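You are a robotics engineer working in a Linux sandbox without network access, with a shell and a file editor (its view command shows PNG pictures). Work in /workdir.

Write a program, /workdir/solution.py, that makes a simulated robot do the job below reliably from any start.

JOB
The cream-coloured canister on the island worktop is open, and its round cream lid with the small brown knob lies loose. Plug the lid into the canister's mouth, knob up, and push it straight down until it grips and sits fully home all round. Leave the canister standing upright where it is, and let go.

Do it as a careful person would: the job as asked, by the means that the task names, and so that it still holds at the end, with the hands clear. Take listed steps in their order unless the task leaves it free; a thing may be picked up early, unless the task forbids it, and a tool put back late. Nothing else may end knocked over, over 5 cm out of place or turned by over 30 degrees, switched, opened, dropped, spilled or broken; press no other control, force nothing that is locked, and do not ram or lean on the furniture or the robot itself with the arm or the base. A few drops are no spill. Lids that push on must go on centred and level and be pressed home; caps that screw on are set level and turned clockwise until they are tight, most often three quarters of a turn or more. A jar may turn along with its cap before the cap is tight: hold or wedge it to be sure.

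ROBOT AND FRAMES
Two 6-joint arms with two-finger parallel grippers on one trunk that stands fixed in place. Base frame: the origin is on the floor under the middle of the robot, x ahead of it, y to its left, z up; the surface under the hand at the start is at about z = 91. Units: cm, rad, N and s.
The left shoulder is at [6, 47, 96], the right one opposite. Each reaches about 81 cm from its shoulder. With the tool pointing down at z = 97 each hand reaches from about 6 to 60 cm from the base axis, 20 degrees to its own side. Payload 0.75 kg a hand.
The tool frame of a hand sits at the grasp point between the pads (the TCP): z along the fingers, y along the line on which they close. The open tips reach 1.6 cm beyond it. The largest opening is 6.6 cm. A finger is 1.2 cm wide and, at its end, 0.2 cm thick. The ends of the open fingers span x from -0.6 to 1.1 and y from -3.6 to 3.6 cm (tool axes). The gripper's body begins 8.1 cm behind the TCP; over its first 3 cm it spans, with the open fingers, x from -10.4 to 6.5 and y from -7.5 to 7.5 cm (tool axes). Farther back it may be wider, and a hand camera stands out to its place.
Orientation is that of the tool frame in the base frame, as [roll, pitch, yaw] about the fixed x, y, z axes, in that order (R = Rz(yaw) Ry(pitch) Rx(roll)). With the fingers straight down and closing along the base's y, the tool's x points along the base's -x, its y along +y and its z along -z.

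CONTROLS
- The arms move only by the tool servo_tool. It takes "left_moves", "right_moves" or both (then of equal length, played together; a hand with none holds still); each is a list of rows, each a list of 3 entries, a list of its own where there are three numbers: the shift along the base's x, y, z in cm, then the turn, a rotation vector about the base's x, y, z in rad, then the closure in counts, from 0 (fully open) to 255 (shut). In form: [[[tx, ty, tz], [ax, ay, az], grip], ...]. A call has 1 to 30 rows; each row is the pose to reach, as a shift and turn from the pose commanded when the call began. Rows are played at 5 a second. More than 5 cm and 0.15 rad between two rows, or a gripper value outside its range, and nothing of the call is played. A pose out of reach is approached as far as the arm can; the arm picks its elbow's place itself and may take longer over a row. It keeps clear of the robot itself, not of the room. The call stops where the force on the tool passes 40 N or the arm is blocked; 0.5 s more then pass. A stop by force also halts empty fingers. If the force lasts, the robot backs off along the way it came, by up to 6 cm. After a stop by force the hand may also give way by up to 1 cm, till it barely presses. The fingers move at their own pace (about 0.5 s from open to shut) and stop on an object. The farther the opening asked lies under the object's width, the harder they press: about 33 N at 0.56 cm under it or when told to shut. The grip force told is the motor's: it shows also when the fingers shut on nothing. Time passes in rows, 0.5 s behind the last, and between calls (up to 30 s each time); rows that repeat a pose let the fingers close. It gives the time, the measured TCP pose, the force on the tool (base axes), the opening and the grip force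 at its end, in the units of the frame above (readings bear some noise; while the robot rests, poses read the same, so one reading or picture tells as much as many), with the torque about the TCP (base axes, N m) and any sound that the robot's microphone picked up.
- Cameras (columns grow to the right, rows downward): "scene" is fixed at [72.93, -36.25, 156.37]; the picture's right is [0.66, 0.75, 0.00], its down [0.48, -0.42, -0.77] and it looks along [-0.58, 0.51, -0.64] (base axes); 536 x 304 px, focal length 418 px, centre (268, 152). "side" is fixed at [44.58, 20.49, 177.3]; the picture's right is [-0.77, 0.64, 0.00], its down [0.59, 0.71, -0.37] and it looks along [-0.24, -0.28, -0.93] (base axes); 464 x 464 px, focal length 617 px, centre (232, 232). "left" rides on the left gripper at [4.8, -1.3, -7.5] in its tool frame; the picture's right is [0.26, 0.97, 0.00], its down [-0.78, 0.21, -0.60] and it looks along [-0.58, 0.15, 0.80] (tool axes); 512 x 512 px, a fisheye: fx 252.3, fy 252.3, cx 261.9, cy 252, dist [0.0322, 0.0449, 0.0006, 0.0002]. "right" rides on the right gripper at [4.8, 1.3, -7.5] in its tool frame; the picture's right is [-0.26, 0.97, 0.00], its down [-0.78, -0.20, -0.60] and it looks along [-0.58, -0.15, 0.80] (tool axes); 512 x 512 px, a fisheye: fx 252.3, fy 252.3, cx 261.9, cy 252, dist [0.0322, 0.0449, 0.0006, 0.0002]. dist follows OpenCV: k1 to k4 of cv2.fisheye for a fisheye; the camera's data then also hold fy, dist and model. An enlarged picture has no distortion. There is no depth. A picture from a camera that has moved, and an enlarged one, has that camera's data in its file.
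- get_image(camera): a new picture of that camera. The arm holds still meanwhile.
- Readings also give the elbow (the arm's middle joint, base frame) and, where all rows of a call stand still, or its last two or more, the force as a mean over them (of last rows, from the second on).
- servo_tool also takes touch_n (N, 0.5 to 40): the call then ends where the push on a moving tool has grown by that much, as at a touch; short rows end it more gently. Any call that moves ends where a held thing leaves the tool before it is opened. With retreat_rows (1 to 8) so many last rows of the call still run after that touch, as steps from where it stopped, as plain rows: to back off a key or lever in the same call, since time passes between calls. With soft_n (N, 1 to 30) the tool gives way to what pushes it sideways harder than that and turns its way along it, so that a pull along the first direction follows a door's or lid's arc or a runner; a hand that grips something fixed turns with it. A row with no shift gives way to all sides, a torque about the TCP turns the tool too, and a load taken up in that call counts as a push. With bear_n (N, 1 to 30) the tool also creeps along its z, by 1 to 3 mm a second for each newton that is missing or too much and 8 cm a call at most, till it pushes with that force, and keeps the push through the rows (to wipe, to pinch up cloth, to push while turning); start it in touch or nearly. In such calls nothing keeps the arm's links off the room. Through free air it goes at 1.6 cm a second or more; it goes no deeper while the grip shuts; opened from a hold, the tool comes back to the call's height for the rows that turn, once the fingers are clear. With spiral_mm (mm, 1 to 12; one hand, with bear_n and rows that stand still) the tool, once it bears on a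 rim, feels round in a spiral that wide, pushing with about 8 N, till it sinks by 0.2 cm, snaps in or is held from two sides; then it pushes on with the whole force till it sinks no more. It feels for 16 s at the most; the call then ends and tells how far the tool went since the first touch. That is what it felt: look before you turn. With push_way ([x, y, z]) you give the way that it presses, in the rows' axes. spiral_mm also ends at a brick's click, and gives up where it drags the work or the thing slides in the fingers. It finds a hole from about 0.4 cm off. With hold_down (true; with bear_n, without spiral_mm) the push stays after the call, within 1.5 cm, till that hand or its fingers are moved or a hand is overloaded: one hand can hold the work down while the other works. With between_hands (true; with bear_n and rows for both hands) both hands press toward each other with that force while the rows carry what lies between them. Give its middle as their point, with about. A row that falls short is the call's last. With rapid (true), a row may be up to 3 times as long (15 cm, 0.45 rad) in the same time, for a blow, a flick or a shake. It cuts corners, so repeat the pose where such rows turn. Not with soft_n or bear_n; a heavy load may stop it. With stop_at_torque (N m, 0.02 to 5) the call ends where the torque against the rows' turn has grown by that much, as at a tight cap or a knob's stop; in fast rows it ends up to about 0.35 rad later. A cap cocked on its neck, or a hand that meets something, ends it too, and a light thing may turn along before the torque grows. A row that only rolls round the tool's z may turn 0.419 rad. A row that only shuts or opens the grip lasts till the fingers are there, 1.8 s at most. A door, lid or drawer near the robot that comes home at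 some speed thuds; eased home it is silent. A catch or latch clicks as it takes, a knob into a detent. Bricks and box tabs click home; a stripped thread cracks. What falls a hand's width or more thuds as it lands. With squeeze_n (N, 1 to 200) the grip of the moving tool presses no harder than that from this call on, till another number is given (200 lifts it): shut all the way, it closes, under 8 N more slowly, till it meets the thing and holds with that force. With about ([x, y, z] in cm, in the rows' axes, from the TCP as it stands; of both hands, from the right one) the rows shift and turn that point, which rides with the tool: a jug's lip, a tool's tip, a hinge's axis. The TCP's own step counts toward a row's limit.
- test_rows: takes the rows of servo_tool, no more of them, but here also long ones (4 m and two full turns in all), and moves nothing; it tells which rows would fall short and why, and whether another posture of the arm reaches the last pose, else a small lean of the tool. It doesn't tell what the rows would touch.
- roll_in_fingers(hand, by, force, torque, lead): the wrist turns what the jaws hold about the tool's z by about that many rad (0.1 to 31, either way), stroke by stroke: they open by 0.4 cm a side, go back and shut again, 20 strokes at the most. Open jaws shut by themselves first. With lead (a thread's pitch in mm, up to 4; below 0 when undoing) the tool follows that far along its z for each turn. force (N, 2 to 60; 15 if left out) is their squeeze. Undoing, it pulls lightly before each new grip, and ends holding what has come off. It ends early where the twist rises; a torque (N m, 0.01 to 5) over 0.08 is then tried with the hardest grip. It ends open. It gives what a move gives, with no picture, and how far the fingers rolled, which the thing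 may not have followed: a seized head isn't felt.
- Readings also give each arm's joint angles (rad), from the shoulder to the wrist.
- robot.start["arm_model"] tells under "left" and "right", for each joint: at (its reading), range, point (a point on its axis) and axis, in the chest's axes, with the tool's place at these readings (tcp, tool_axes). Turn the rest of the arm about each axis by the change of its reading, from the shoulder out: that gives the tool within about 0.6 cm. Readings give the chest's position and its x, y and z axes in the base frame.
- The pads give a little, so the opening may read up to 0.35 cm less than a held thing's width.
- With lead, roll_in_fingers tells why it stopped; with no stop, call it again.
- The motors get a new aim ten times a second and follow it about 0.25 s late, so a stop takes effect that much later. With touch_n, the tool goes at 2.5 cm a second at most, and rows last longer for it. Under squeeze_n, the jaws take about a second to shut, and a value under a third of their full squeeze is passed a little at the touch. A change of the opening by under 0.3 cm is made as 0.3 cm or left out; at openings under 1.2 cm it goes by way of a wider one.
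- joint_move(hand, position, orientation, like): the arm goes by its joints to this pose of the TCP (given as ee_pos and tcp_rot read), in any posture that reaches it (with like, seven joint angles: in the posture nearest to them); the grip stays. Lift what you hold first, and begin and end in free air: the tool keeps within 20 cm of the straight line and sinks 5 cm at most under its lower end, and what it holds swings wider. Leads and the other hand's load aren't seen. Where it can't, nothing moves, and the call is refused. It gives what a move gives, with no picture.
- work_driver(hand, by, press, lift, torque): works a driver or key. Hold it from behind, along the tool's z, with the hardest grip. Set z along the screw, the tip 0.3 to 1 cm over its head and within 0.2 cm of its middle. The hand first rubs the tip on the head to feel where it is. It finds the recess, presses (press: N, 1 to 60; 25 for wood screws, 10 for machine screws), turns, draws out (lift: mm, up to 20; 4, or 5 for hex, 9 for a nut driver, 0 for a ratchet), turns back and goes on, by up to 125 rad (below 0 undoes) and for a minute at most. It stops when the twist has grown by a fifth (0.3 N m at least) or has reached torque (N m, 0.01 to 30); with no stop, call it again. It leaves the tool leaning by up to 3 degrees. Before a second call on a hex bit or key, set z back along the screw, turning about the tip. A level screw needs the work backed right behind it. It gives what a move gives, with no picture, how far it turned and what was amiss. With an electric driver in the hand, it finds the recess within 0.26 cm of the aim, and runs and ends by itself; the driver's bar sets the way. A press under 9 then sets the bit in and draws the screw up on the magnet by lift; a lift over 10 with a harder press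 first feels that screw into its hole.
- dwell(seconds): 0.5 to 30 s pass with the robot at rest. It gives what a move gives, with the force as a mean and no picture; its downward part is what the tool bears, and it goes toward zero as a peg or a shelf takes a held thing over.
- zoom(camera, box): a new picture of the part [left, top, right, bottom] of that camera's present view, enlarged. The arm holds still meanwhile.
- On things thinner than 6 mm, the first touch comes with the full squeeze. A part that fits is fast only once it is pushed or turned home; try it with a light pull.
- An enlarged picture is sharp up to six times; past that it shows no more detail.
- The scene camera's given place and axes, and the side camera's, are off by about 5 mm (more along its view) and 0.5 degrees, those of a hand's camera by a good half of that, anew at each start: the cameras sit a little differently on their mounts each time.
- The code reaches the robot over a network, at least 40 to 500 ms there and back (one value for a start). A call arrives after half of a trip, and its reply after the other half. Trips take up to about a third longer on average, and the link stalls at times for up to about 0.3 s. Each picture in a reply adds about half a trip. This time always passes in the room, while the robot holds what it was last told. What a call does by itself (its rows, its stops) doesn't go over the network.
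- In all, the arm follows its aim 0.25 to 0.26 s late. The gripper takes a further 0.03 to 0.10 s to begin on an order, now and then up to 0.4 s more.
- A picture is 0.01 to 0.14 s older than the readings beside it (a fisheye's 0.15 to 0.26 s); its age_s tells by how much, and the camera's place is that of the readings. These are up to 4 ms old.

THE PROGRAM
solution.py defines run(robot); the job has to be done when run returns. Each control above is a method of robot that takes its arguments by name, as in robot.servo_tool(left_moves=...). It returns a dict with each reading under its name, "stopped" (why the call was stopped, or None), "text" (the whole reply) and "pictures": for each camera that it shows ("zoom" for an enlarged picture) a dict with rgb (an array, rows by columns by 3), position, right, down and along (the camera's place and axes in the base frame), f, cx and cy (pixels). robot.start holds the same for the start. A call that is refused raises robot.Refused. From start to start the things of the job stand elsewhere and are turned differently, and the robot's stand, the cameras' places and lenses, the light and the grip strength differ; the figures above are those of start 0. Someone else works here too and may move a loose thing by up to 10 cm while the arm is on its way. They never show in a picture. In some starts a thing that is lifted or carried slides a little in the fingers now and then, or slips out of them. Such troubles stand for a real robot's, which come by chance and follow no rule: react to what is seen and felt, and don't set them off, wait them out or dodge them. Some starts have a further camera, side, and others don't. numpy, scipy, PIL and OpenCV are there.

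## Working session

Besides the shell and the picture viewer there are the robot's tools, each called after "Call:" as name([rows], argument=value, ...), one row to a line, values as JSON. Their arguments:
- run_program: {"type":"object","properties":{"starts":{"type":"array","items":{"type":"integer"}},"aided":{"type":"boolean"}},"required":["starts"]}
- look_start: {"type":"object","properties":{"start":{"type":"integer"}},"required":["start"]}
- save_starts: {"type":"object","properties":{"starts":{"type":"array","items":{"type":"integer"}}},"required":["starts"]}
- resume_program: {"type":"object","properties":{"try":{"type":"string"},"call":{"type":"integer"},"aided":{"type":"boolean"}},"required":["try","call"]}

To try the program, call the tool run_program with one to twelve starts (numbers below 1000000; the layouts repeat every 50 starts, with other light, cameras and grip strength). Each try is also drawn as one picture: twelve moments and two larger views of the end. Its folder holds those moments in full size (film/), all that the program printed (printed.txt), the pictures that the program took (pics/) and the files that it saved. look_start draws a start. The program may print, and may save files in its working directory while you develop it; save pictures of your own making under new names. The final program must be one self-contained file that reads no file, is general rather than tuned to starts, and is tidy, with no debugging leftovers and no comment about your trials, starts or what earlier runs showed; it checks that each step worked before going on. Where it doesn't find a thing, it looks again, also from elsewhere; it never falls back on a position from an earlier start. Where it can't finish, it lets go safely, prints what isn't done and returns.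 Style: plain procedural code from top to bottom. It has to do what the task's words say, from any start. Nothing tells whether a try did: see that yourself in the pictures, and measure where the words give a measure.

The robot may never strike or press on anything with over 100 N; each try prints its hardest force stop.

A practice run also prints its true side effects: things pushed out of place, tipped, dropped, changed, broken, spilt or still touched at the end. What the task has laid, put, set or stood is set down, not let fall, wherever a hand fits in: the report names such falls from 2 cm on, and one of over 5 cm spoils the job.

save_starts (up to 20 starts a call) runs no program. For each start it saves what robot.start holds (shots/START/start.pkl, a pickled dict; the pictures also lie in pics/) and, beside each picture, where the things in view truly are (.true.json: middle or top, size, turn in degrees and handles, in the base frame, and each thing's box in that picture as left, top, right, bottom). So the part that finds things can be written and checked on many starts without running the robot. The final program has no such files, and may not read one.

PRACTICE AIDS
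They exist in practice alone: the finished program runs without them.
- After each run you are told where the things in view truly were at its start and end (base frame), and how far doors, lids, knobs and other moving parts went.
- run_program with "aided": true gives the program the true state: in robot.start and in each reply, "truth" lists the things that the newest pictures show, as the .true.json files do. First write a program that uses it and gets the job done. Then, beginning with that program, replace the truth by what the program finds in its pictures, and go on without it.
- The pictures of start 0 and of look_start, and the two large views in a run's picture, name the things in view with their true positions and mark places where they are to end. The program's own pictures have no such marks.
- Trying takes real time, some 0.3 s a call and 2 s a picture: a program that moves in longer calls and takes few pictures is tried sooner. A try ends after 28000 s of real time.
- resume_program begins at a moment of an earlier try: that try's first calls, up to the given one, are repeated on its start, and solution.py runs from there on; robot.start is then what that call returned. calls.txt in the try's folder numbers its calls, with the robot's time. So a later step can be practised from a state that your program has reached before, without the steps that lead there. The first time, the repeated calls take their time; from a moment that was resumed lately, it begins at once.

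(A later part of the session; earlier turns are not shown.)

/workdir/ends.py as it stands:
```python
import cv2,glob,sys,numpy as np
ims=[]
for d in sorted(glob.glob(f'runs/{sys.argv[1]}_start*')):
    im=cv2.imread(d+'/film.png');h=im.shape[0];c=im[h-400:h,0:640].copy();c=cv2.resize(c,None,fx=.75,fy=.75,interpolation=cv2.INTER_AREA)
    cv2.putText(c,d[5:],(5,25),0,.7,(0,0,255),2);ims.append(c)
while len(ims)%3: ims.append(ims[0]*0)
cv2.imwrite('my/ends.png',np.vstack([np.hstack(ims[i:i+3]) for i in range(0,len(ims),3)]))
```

Call:
run_program(starts=[701,702,703,704,706,707,708,715,720,743,746,747])

```text
start 701: the program ran to its end; ended at 123 s after 131 calls; force stops 0; side effects: none; picture: runs/049_start701/film.png
truly, at the start (base frame, cm): canister middle [40.6, -3.7, 97.7], turned -159.0 degrees; lid middle [40.0, 22.0, 93.2], turned 180.0 degrees; candied orange slice middle [65.0, 3.9, 97.1], turned 80.0 degrees; candied orange slice middle [66.2, 4.5, 96.4], turned 18.0 degrees; candied orange slice middle [66.0, -0.3, 96.3], turned -53.0 degrees
truly, at the end (base frame, cm): canister middle [40.6, -3.7, 97.7], turned -160.0 degrees; lid middle [40.6, -3.7, 105.3], turned -169.0 degrees
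The lid is home on the canister.

start 702: the program ran to its end; ended at 198 s after 160 calls; force stops 0; side effects: none; picture: runs/049_start702/film.png
truly, at the start (base frame, cm): canister middle [44.9, -9.7, 97.7], turned 106.0 degrees; lid middle [55.0, 17.0, 93.2], turned 180.0 degrees
truly, at the end (base frame, cm): canister middle [45.0, -9.6, 97.7], turned 104.0 degrees; lid middle [45.0, -9.6, 105.3], turned -173.0 degrees
The lid is home on the canister.

start 703: the program ran to its end; ended at 135 s after 156 calls; force stops 0; side effects: none; picture: runs/049_start703/film.png
truly, at the start (base frame, cm): canister middle [39.1, -14.3, 97.7], turned 50.0 degrees; kitchen scale tare button middle [63.9, 49.0, 92.9], slid to -0.0 (shut 0.0, open 0.2); wooden tray middle [44.8, 79.5, 94.1], turned -90.0 degrees; lid middle [45.0, 12.0, 93.2], turned 180.0 degrees
truly, at the end (base frame, cm): canister middle [39.1, -14.3, 97.7], turned 50.0 degrees; lid middle [39.1, -14.3, 105.3], turned -162.0 degrees; kitchen scale tare button middle [63.9, 49.0, 92.9], slid to -0.0 (shut 0.0, open 0.2)
truly, parts that move: kitchen scale tare button slides from 0 (shut) to 2 (open) mm: -0 at the start, -0 to -0 on the way, -0 at the end
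Setback: a move was stopped: stopped in row 6 (right hand): the held thing left the tool; the commanded pose is now the measured one.
The lid is home on the canister.

start 704: the program ran to its end; ended at 108 s after 111 calls; force stops 0; side effects: none; picture: runs/049_start704/film.png
truly, at the start (base frame, cm): canister middle [44.9, -30.5, 97.7], turned 96.0 degrees; wooden tray middle [39.8, 69.5, 94.1], turned -90.0 degrees; kitchen scale tare button middle [58.9, 39.0, 92.9], slid to -0.0 (shut 0.0, open 0.2); candied orange slice middle [66.0, -20.3, 96.3], turned -53.0 degrees; candied orange slice middle [65.0, -16.1, 97.1], turned 80.0 degrees; candied orange slice middle [70.0, -24.4, 96.1], turned -92.0 degrees; candied orange slice middle [66.1, -15.5, 96.4], turned 18.0 degrees; kitchen scale middle [67.5, 44.5, 91.9], turned -90.0 degrees
truly, at the end (base frame, cm): canister middle [45.0, -30.5, 97.7], turned 96.0 degrees; lid middle [45.0, -30.5, 105.2], turned 148.0 degrees; kitchen scale tare button middle [58.9, 39.0, 92.9], slid to -0.0 (shut 0.0, open 0.2); wooden tray middle [39.8, 69.5, 94.1], turned -90.0 degrees; kitchen scale middle [67.5, 44.5, 91.9], turned -90.0 degrees
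truly, parts that move: kitchen scale tare button slides from 0 (shut) to 2 (open) mm: -0 at the start, -0 to -0 on the way, -0 at the end
The lid is home on the canister.

start 706: the program ran to its end; ended at 88 s after 111 calls; force stops 0; side effects: none; picture: runs/049_start706/film.png
truly, at the start (base frame, cm): canister middle [39.3, -4.0, 97.7], turned 145.0 degrees; lid middle [50.0, 12.0, 93.2], turned 180.0 degrees
truly, at the end (base frame, cm): canister middle [39.3, -4.0, 97.7], turned 145.0 degrees; lid middle [39.3, -4.0, 105.3], turned 176.0 degrees
The lid is home on the canister.

start 707: the program ran to its end; ended at 282 s after 262 calls; force stops 0; side effects: none; picture: runs/049_start707/film.png
truly, at the start (base frame, cm): canister middle [46.4, -12.1, 97.7], turned 49.0 degrees; lid middle [40.0, 12.0, 93.2], turned 180.0 degrees; candied orange slice middle [65.0, -6.1, 97.1], turned 80.0 degrees; candied orange slice middle [66.0, -10.3, 96.3], turned -53.0 degrees; candied orange slice middle [66.2, -5.5, 96.4], turned 18.0 degrees; candied orange slice middle [70.0, -14.4, 96.1], turned -92.0 degrees
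truly, at the end (base frame, cm): canister middle [46.4, -12.1, 97.7], turned 49.0 degrees; lid middle [46.4, -12.1, 105.3], turned 154.0 degrees; kitchen scale tare button middle [58.9, 49.0, 92.9], slid to -0.0 (shut 0.0, open 0.2)
truly, parts that move: kitchen scale tare button slides from 0 (shut) to 2 (open) mm: -0 at the start, -0 to -0 on the way, -0 at the end
Setback: a move was stopped: stopped in row 7 (right hand): the held thing left the tool; the commanded pose is now the measured one.
Setback: a move was stopped: stopped in row 6 (right hand): the held thing left the tool; the commanded pose is now the measured one.
Setback: a move was stopped: stopped in row 8 (right hand): the held thing left the tool; the commanded pose is now the measured one.
The lid is home on the canister.

start 708: the program ran to its end; ended at 84 s after 110 calls; force stops 0; side effects: none; picture: runs/049_start708/film.png
truly, at the start (base frame, cm): canister middle [34.1, -16.0, 97.7], turned 125.0 degrees; kitchen scale tare button middle [58.9, 49.0, 92.9], slid to -0.0 (shut 0.0, open 0.2); lid middle [40.0, 12.0, 93.2], turned 180.0 degrees; wooden tray middle [39.8, 79.5, 94.1], turned -90.0 degrees; candied orange slice middle [65.0, -6.1, 97.1], turned 80.0 degrees; candied orange slice middle [66.0, -10.3, 96.3], turned -53.0 degrees; candied orange slice middle [66.2, -5.5, 96.4], turned 18.0 degrees; candied orange slice middle [70.0, -14.4, 96.1], turned -92.0 degrees; kitchen scale middle [67.5, 54.5, 91.9], turned -90.0 degrees
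truly, at the end (base frame, cm): canister middle [34.1, -16.0, 97.7], turned 126.0 degrees; lid middle [34.1, -16.0, 105.3], turned -178.0 degrees; kitchen scale tare button middle [58.9, 49.0, 92.9], slid to -0.0 (shut 0.0, open 0.2)
truly, parts that move: kitchen scale tare button slides from 0 (shut) to 2 (open) mm: -0 at the start, -0 to -0 on the way, -0 at the end
The lid is home on the canister.

start 715: the program ran to its end; ended at 84 s after 109 calls; force stops 0; side effects: none; picture: runs/049_start715/film.png
truly, at the start (base frame, cm): canister middle [30.0, -20.1, 97.7], turned -81.0 degrees; kitchen scale tare button middle [58.9, 49.0, 92.9], slid to -0.0 (shut 0.0, open 0.2); wooden tray middle [39.8, 79.5, 94.1], turned -90.0 degrees; lid middle [40.0, 12.0, 93.2], turned 180.0 degrees
truly, at the end (base frame, cm): canister middle [30.0, -20.1, 97.7], turned -81.0 degrees; lid middle [30.0, -20.1, 105.3], turned -162.0 degrees
truly, parts that move: kitchen scale tare button slides from 0 (shut) to 2 (open) mm: -0 at the start, -0 to -0 on the way, -0 at the end
The lid is home on the canister.

start 720: the program ran to its end; ended at 152 s after 186 calls; force stops 0; side effects: none; picture: runs/049_start720/film.png
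truly, at the start (base frame, cm): canister middle [58.5, -19.0, 97.7], turned -31.0 degrees; lid middle [50.0, 12.0, 93.2], turned 180.0 degrees
truly, at the end (base frame, cm): canister middle [58.4, -19.0, 97.7], turned -31.0 degrees; lid middle [58.4, -19.0, 105.3], turned 150.0 degrees
The lid is home on the canister.

start 743: the program ran to its end; ended at 164 s after 117 calls; force stops 0; side effects: none; picture: runs/049_start743/film.png
truly, at the start (base frame, cm): canister middle [45.3, -3.1, 97.7], turned -7.0 degrees; lid middle [45.0, 12.0, 93.2], turned 180.0 degrees
truly, at the end (base frame, cm): canister middle [45.1, -2.7, 97.7], turned -6.0 degrees; kitchen scale tare button middle [63.9, 49.0, 92.9], slid to -0.0 (shut 0.0, open 0.2); lid middle [45.1, -2.7, 105.3], turned -161.0 degrees
truly, parts that move: kitchen scale tare button slides from 0 (shut) to 2 (open) mm: -0 at the start, -0 to -0 on the way, -0 at the end
The lid is home on the canister.

start 746: the program ran to its end; ended at 155 s after 176 calls; force stops 0; side effects: none; picture: runs/049_start746/film.png
truly, at the start (base frame, cm): canister middle [55.7, -10.1, 97.7], turned 172.0 degrees; lid middle [50.0, 17.0, 93.2], turned 180.0 degrees
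truly, at the end (base frame, cm): canister middle [55.7, -10.1, 97.7], turned 172.0 degrees; lid middle [55.7, -10.1, 105.3], turned 153.0 degrees
truly, parts that move: kitchen scale tare button slides from 0 (shut) to 2 (open) mm: -0 at the start, -0 to -0 on the way, -0 at the end
The lid is home on the canister.

start 747: the program ran to its end; ended at 111 s after 119 calls; force stops 0; side effects: none; picture: runs/049_start747/film.png
truly, at the start (base frame, cm): canister middle [43.6, -23.6, 97.7], turned 136.0 degrees; wooden tray middle [49.8, 74.5, 94.1], turned -90.0 degrees
truly, at the end (base frame, cm): canister middle [43.7, -23.6, 97.7], turned 135.0 degrees; lid middle [43.7, -23.6, 105.3], turned 161.0 degrees
truly, parts that move: kitchen scale tare button slides from 0 (shut) to 2 (open) mm: -0 at the start, -0 to -0 on the way, -0 at the end
The lid is home on the canister.
```

```bash
cd /workdir && for r in 047 048 049; do python3 ends.py $r; cp my/ends.png my/ends_$r.png; done; cmp solution.py final.py && echo same; grep -nE "open\(|pickle|truth|import " solution.py; for d in runs/04[6-9]_*; do n=$(grep -c "held thing left" $d/printed.txt); o=$(grep -v "held thing left" $d/printed.txt | grep -c Setback); [ $n -gt 0 -o $o -gt 0 ] && echo $d slips $n other $o; done; grep -L "The lid is home" runs/04[6-9]_*/printed.txt
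```

```text
same
5:import cv2
6:import numpy as np
7:from scipy import ndimage
8:from scipy.spatial.transform import Rotation
runs/046_start478 slips 4 other 0
runs/047_start545 slips 3 other 0
runs/047_start562 slips 1 other 0
runs/047_start564 slips 1 other 0
runs/047_start584 slips 1 other 0
runs/048_start613 slips 2 other 0
runs/049_start703 slips 1 other 0
runs/049_start707 slips 3 other 0
```

View /workdir/my/ends_047.png

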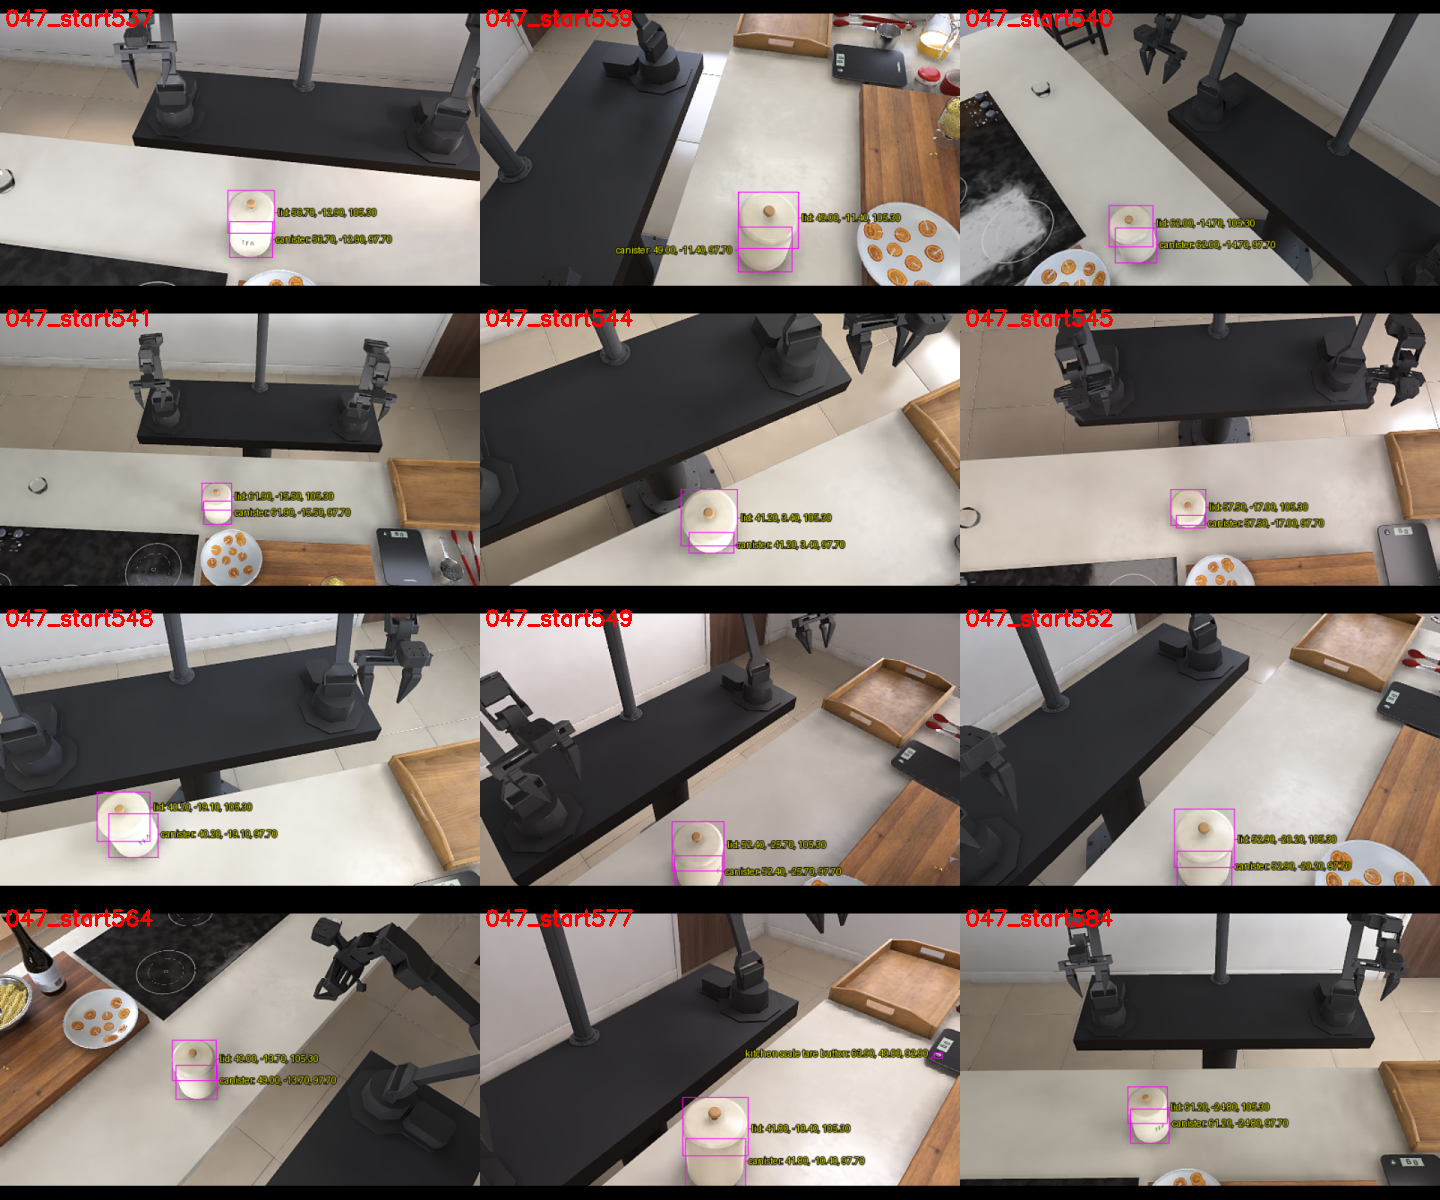

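View /workdir/my/ends_048.png

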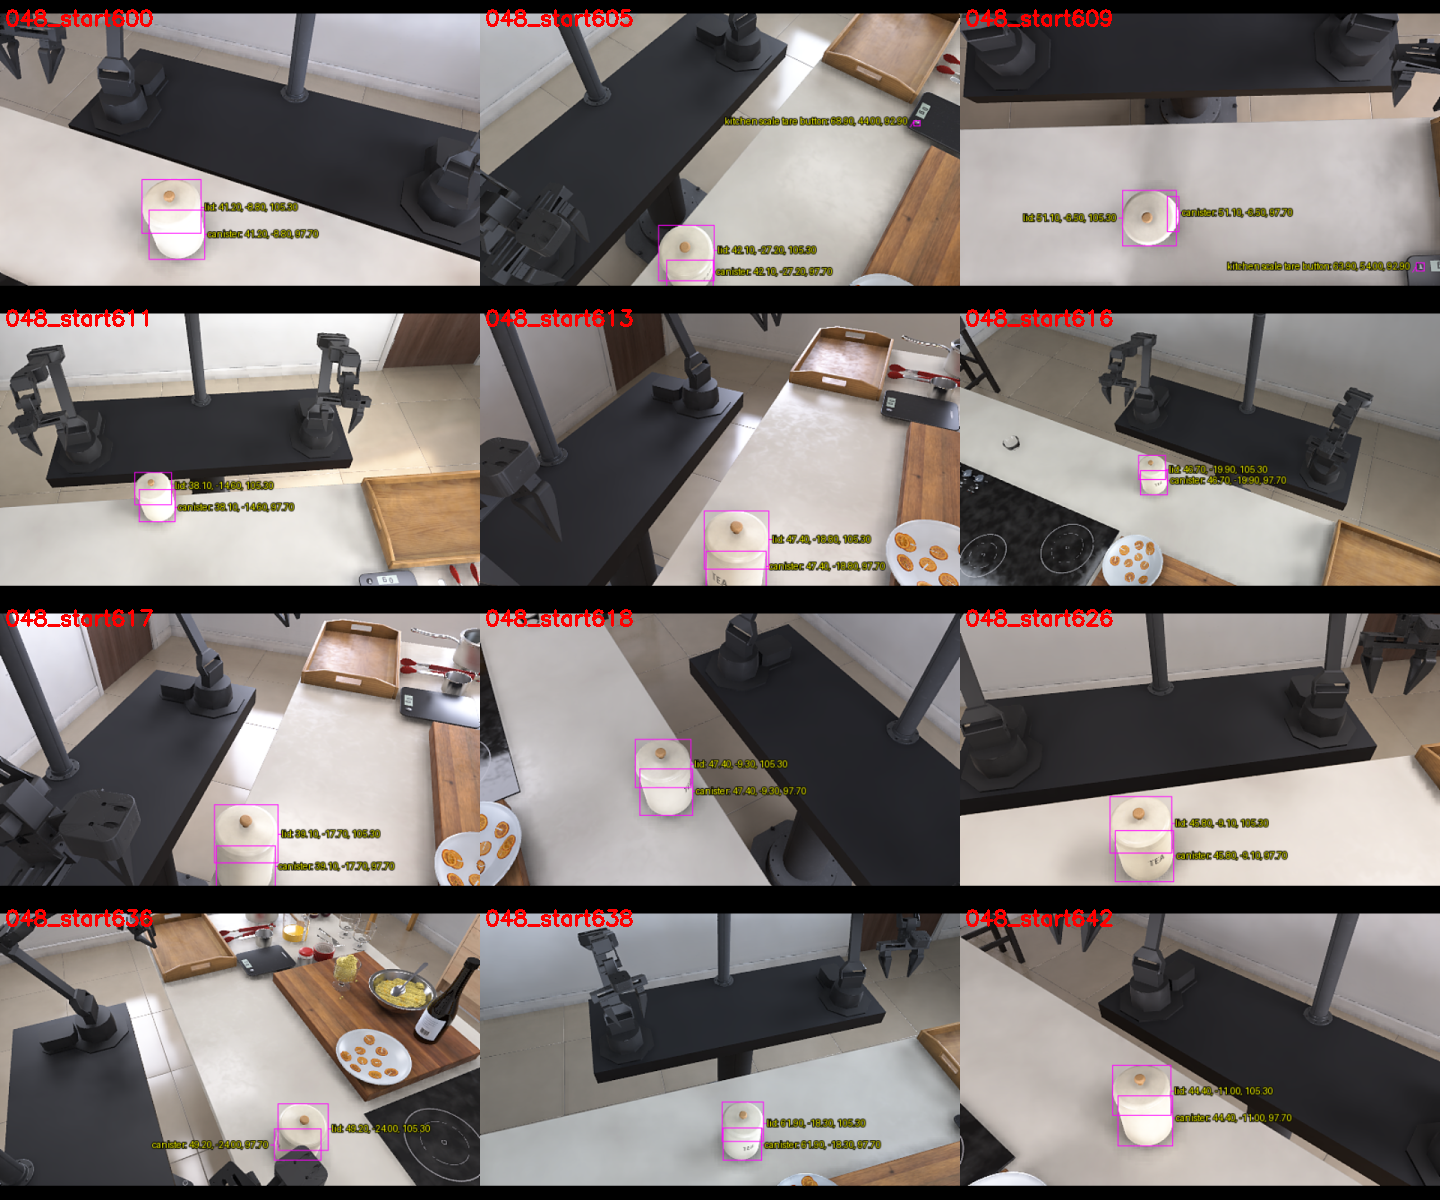

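View /workdir/my/ends_049.png

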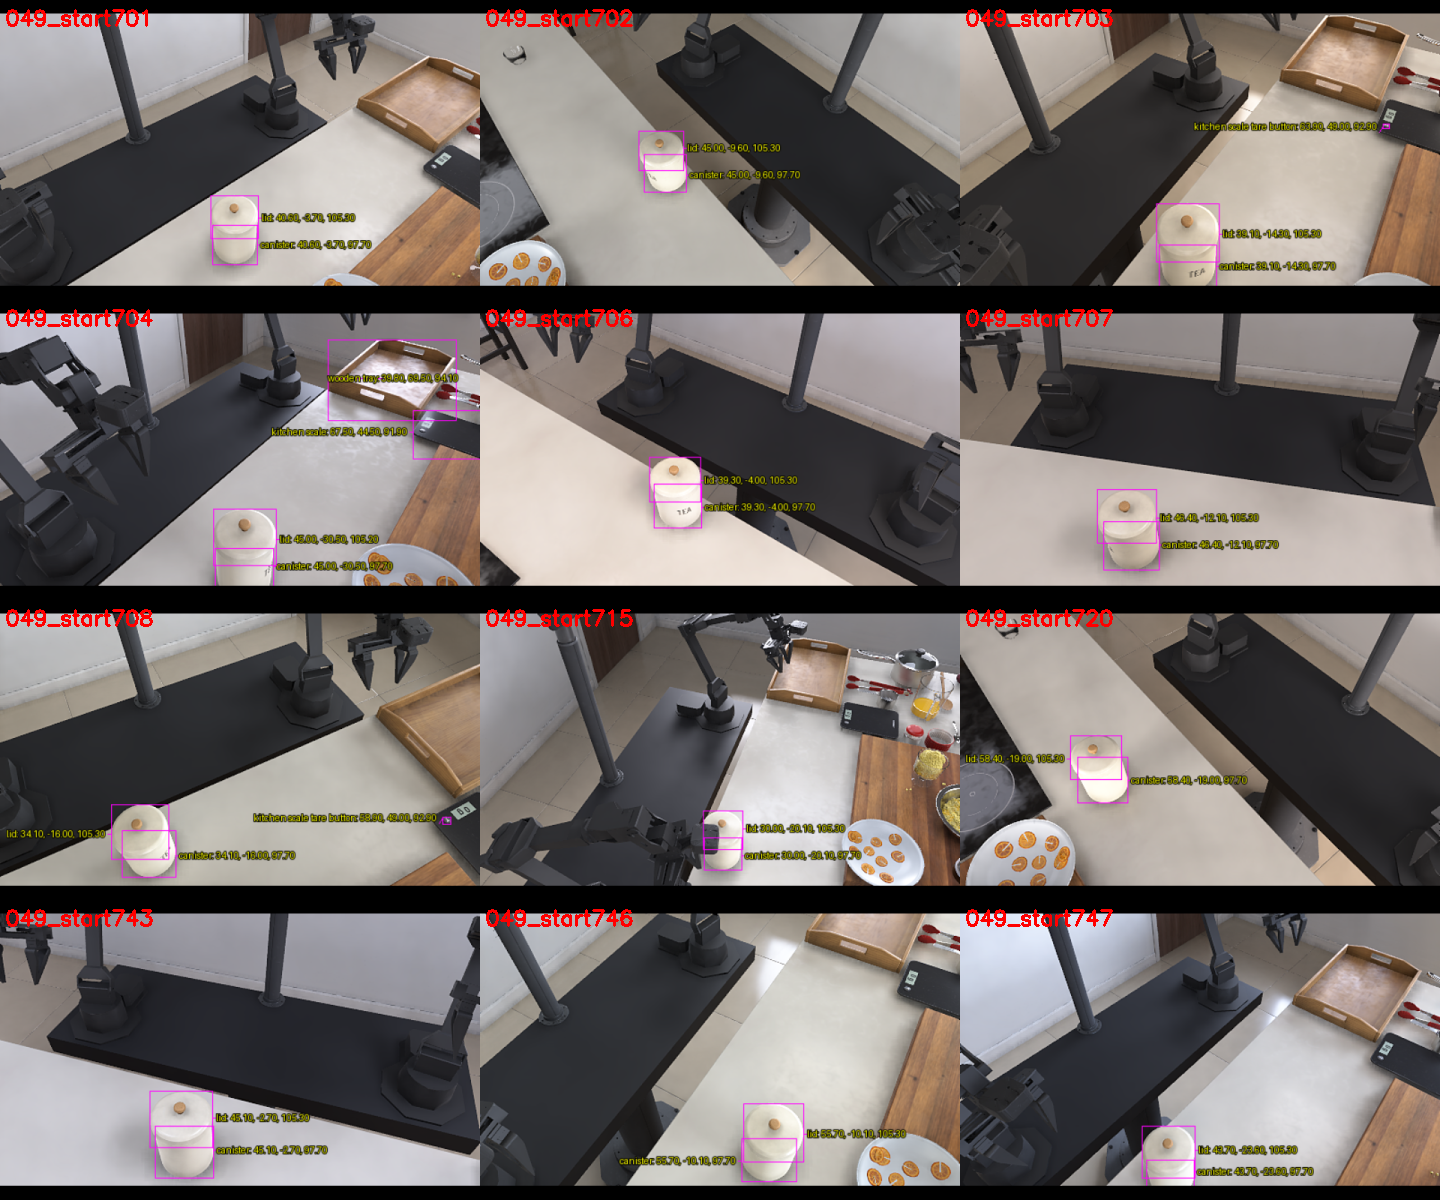

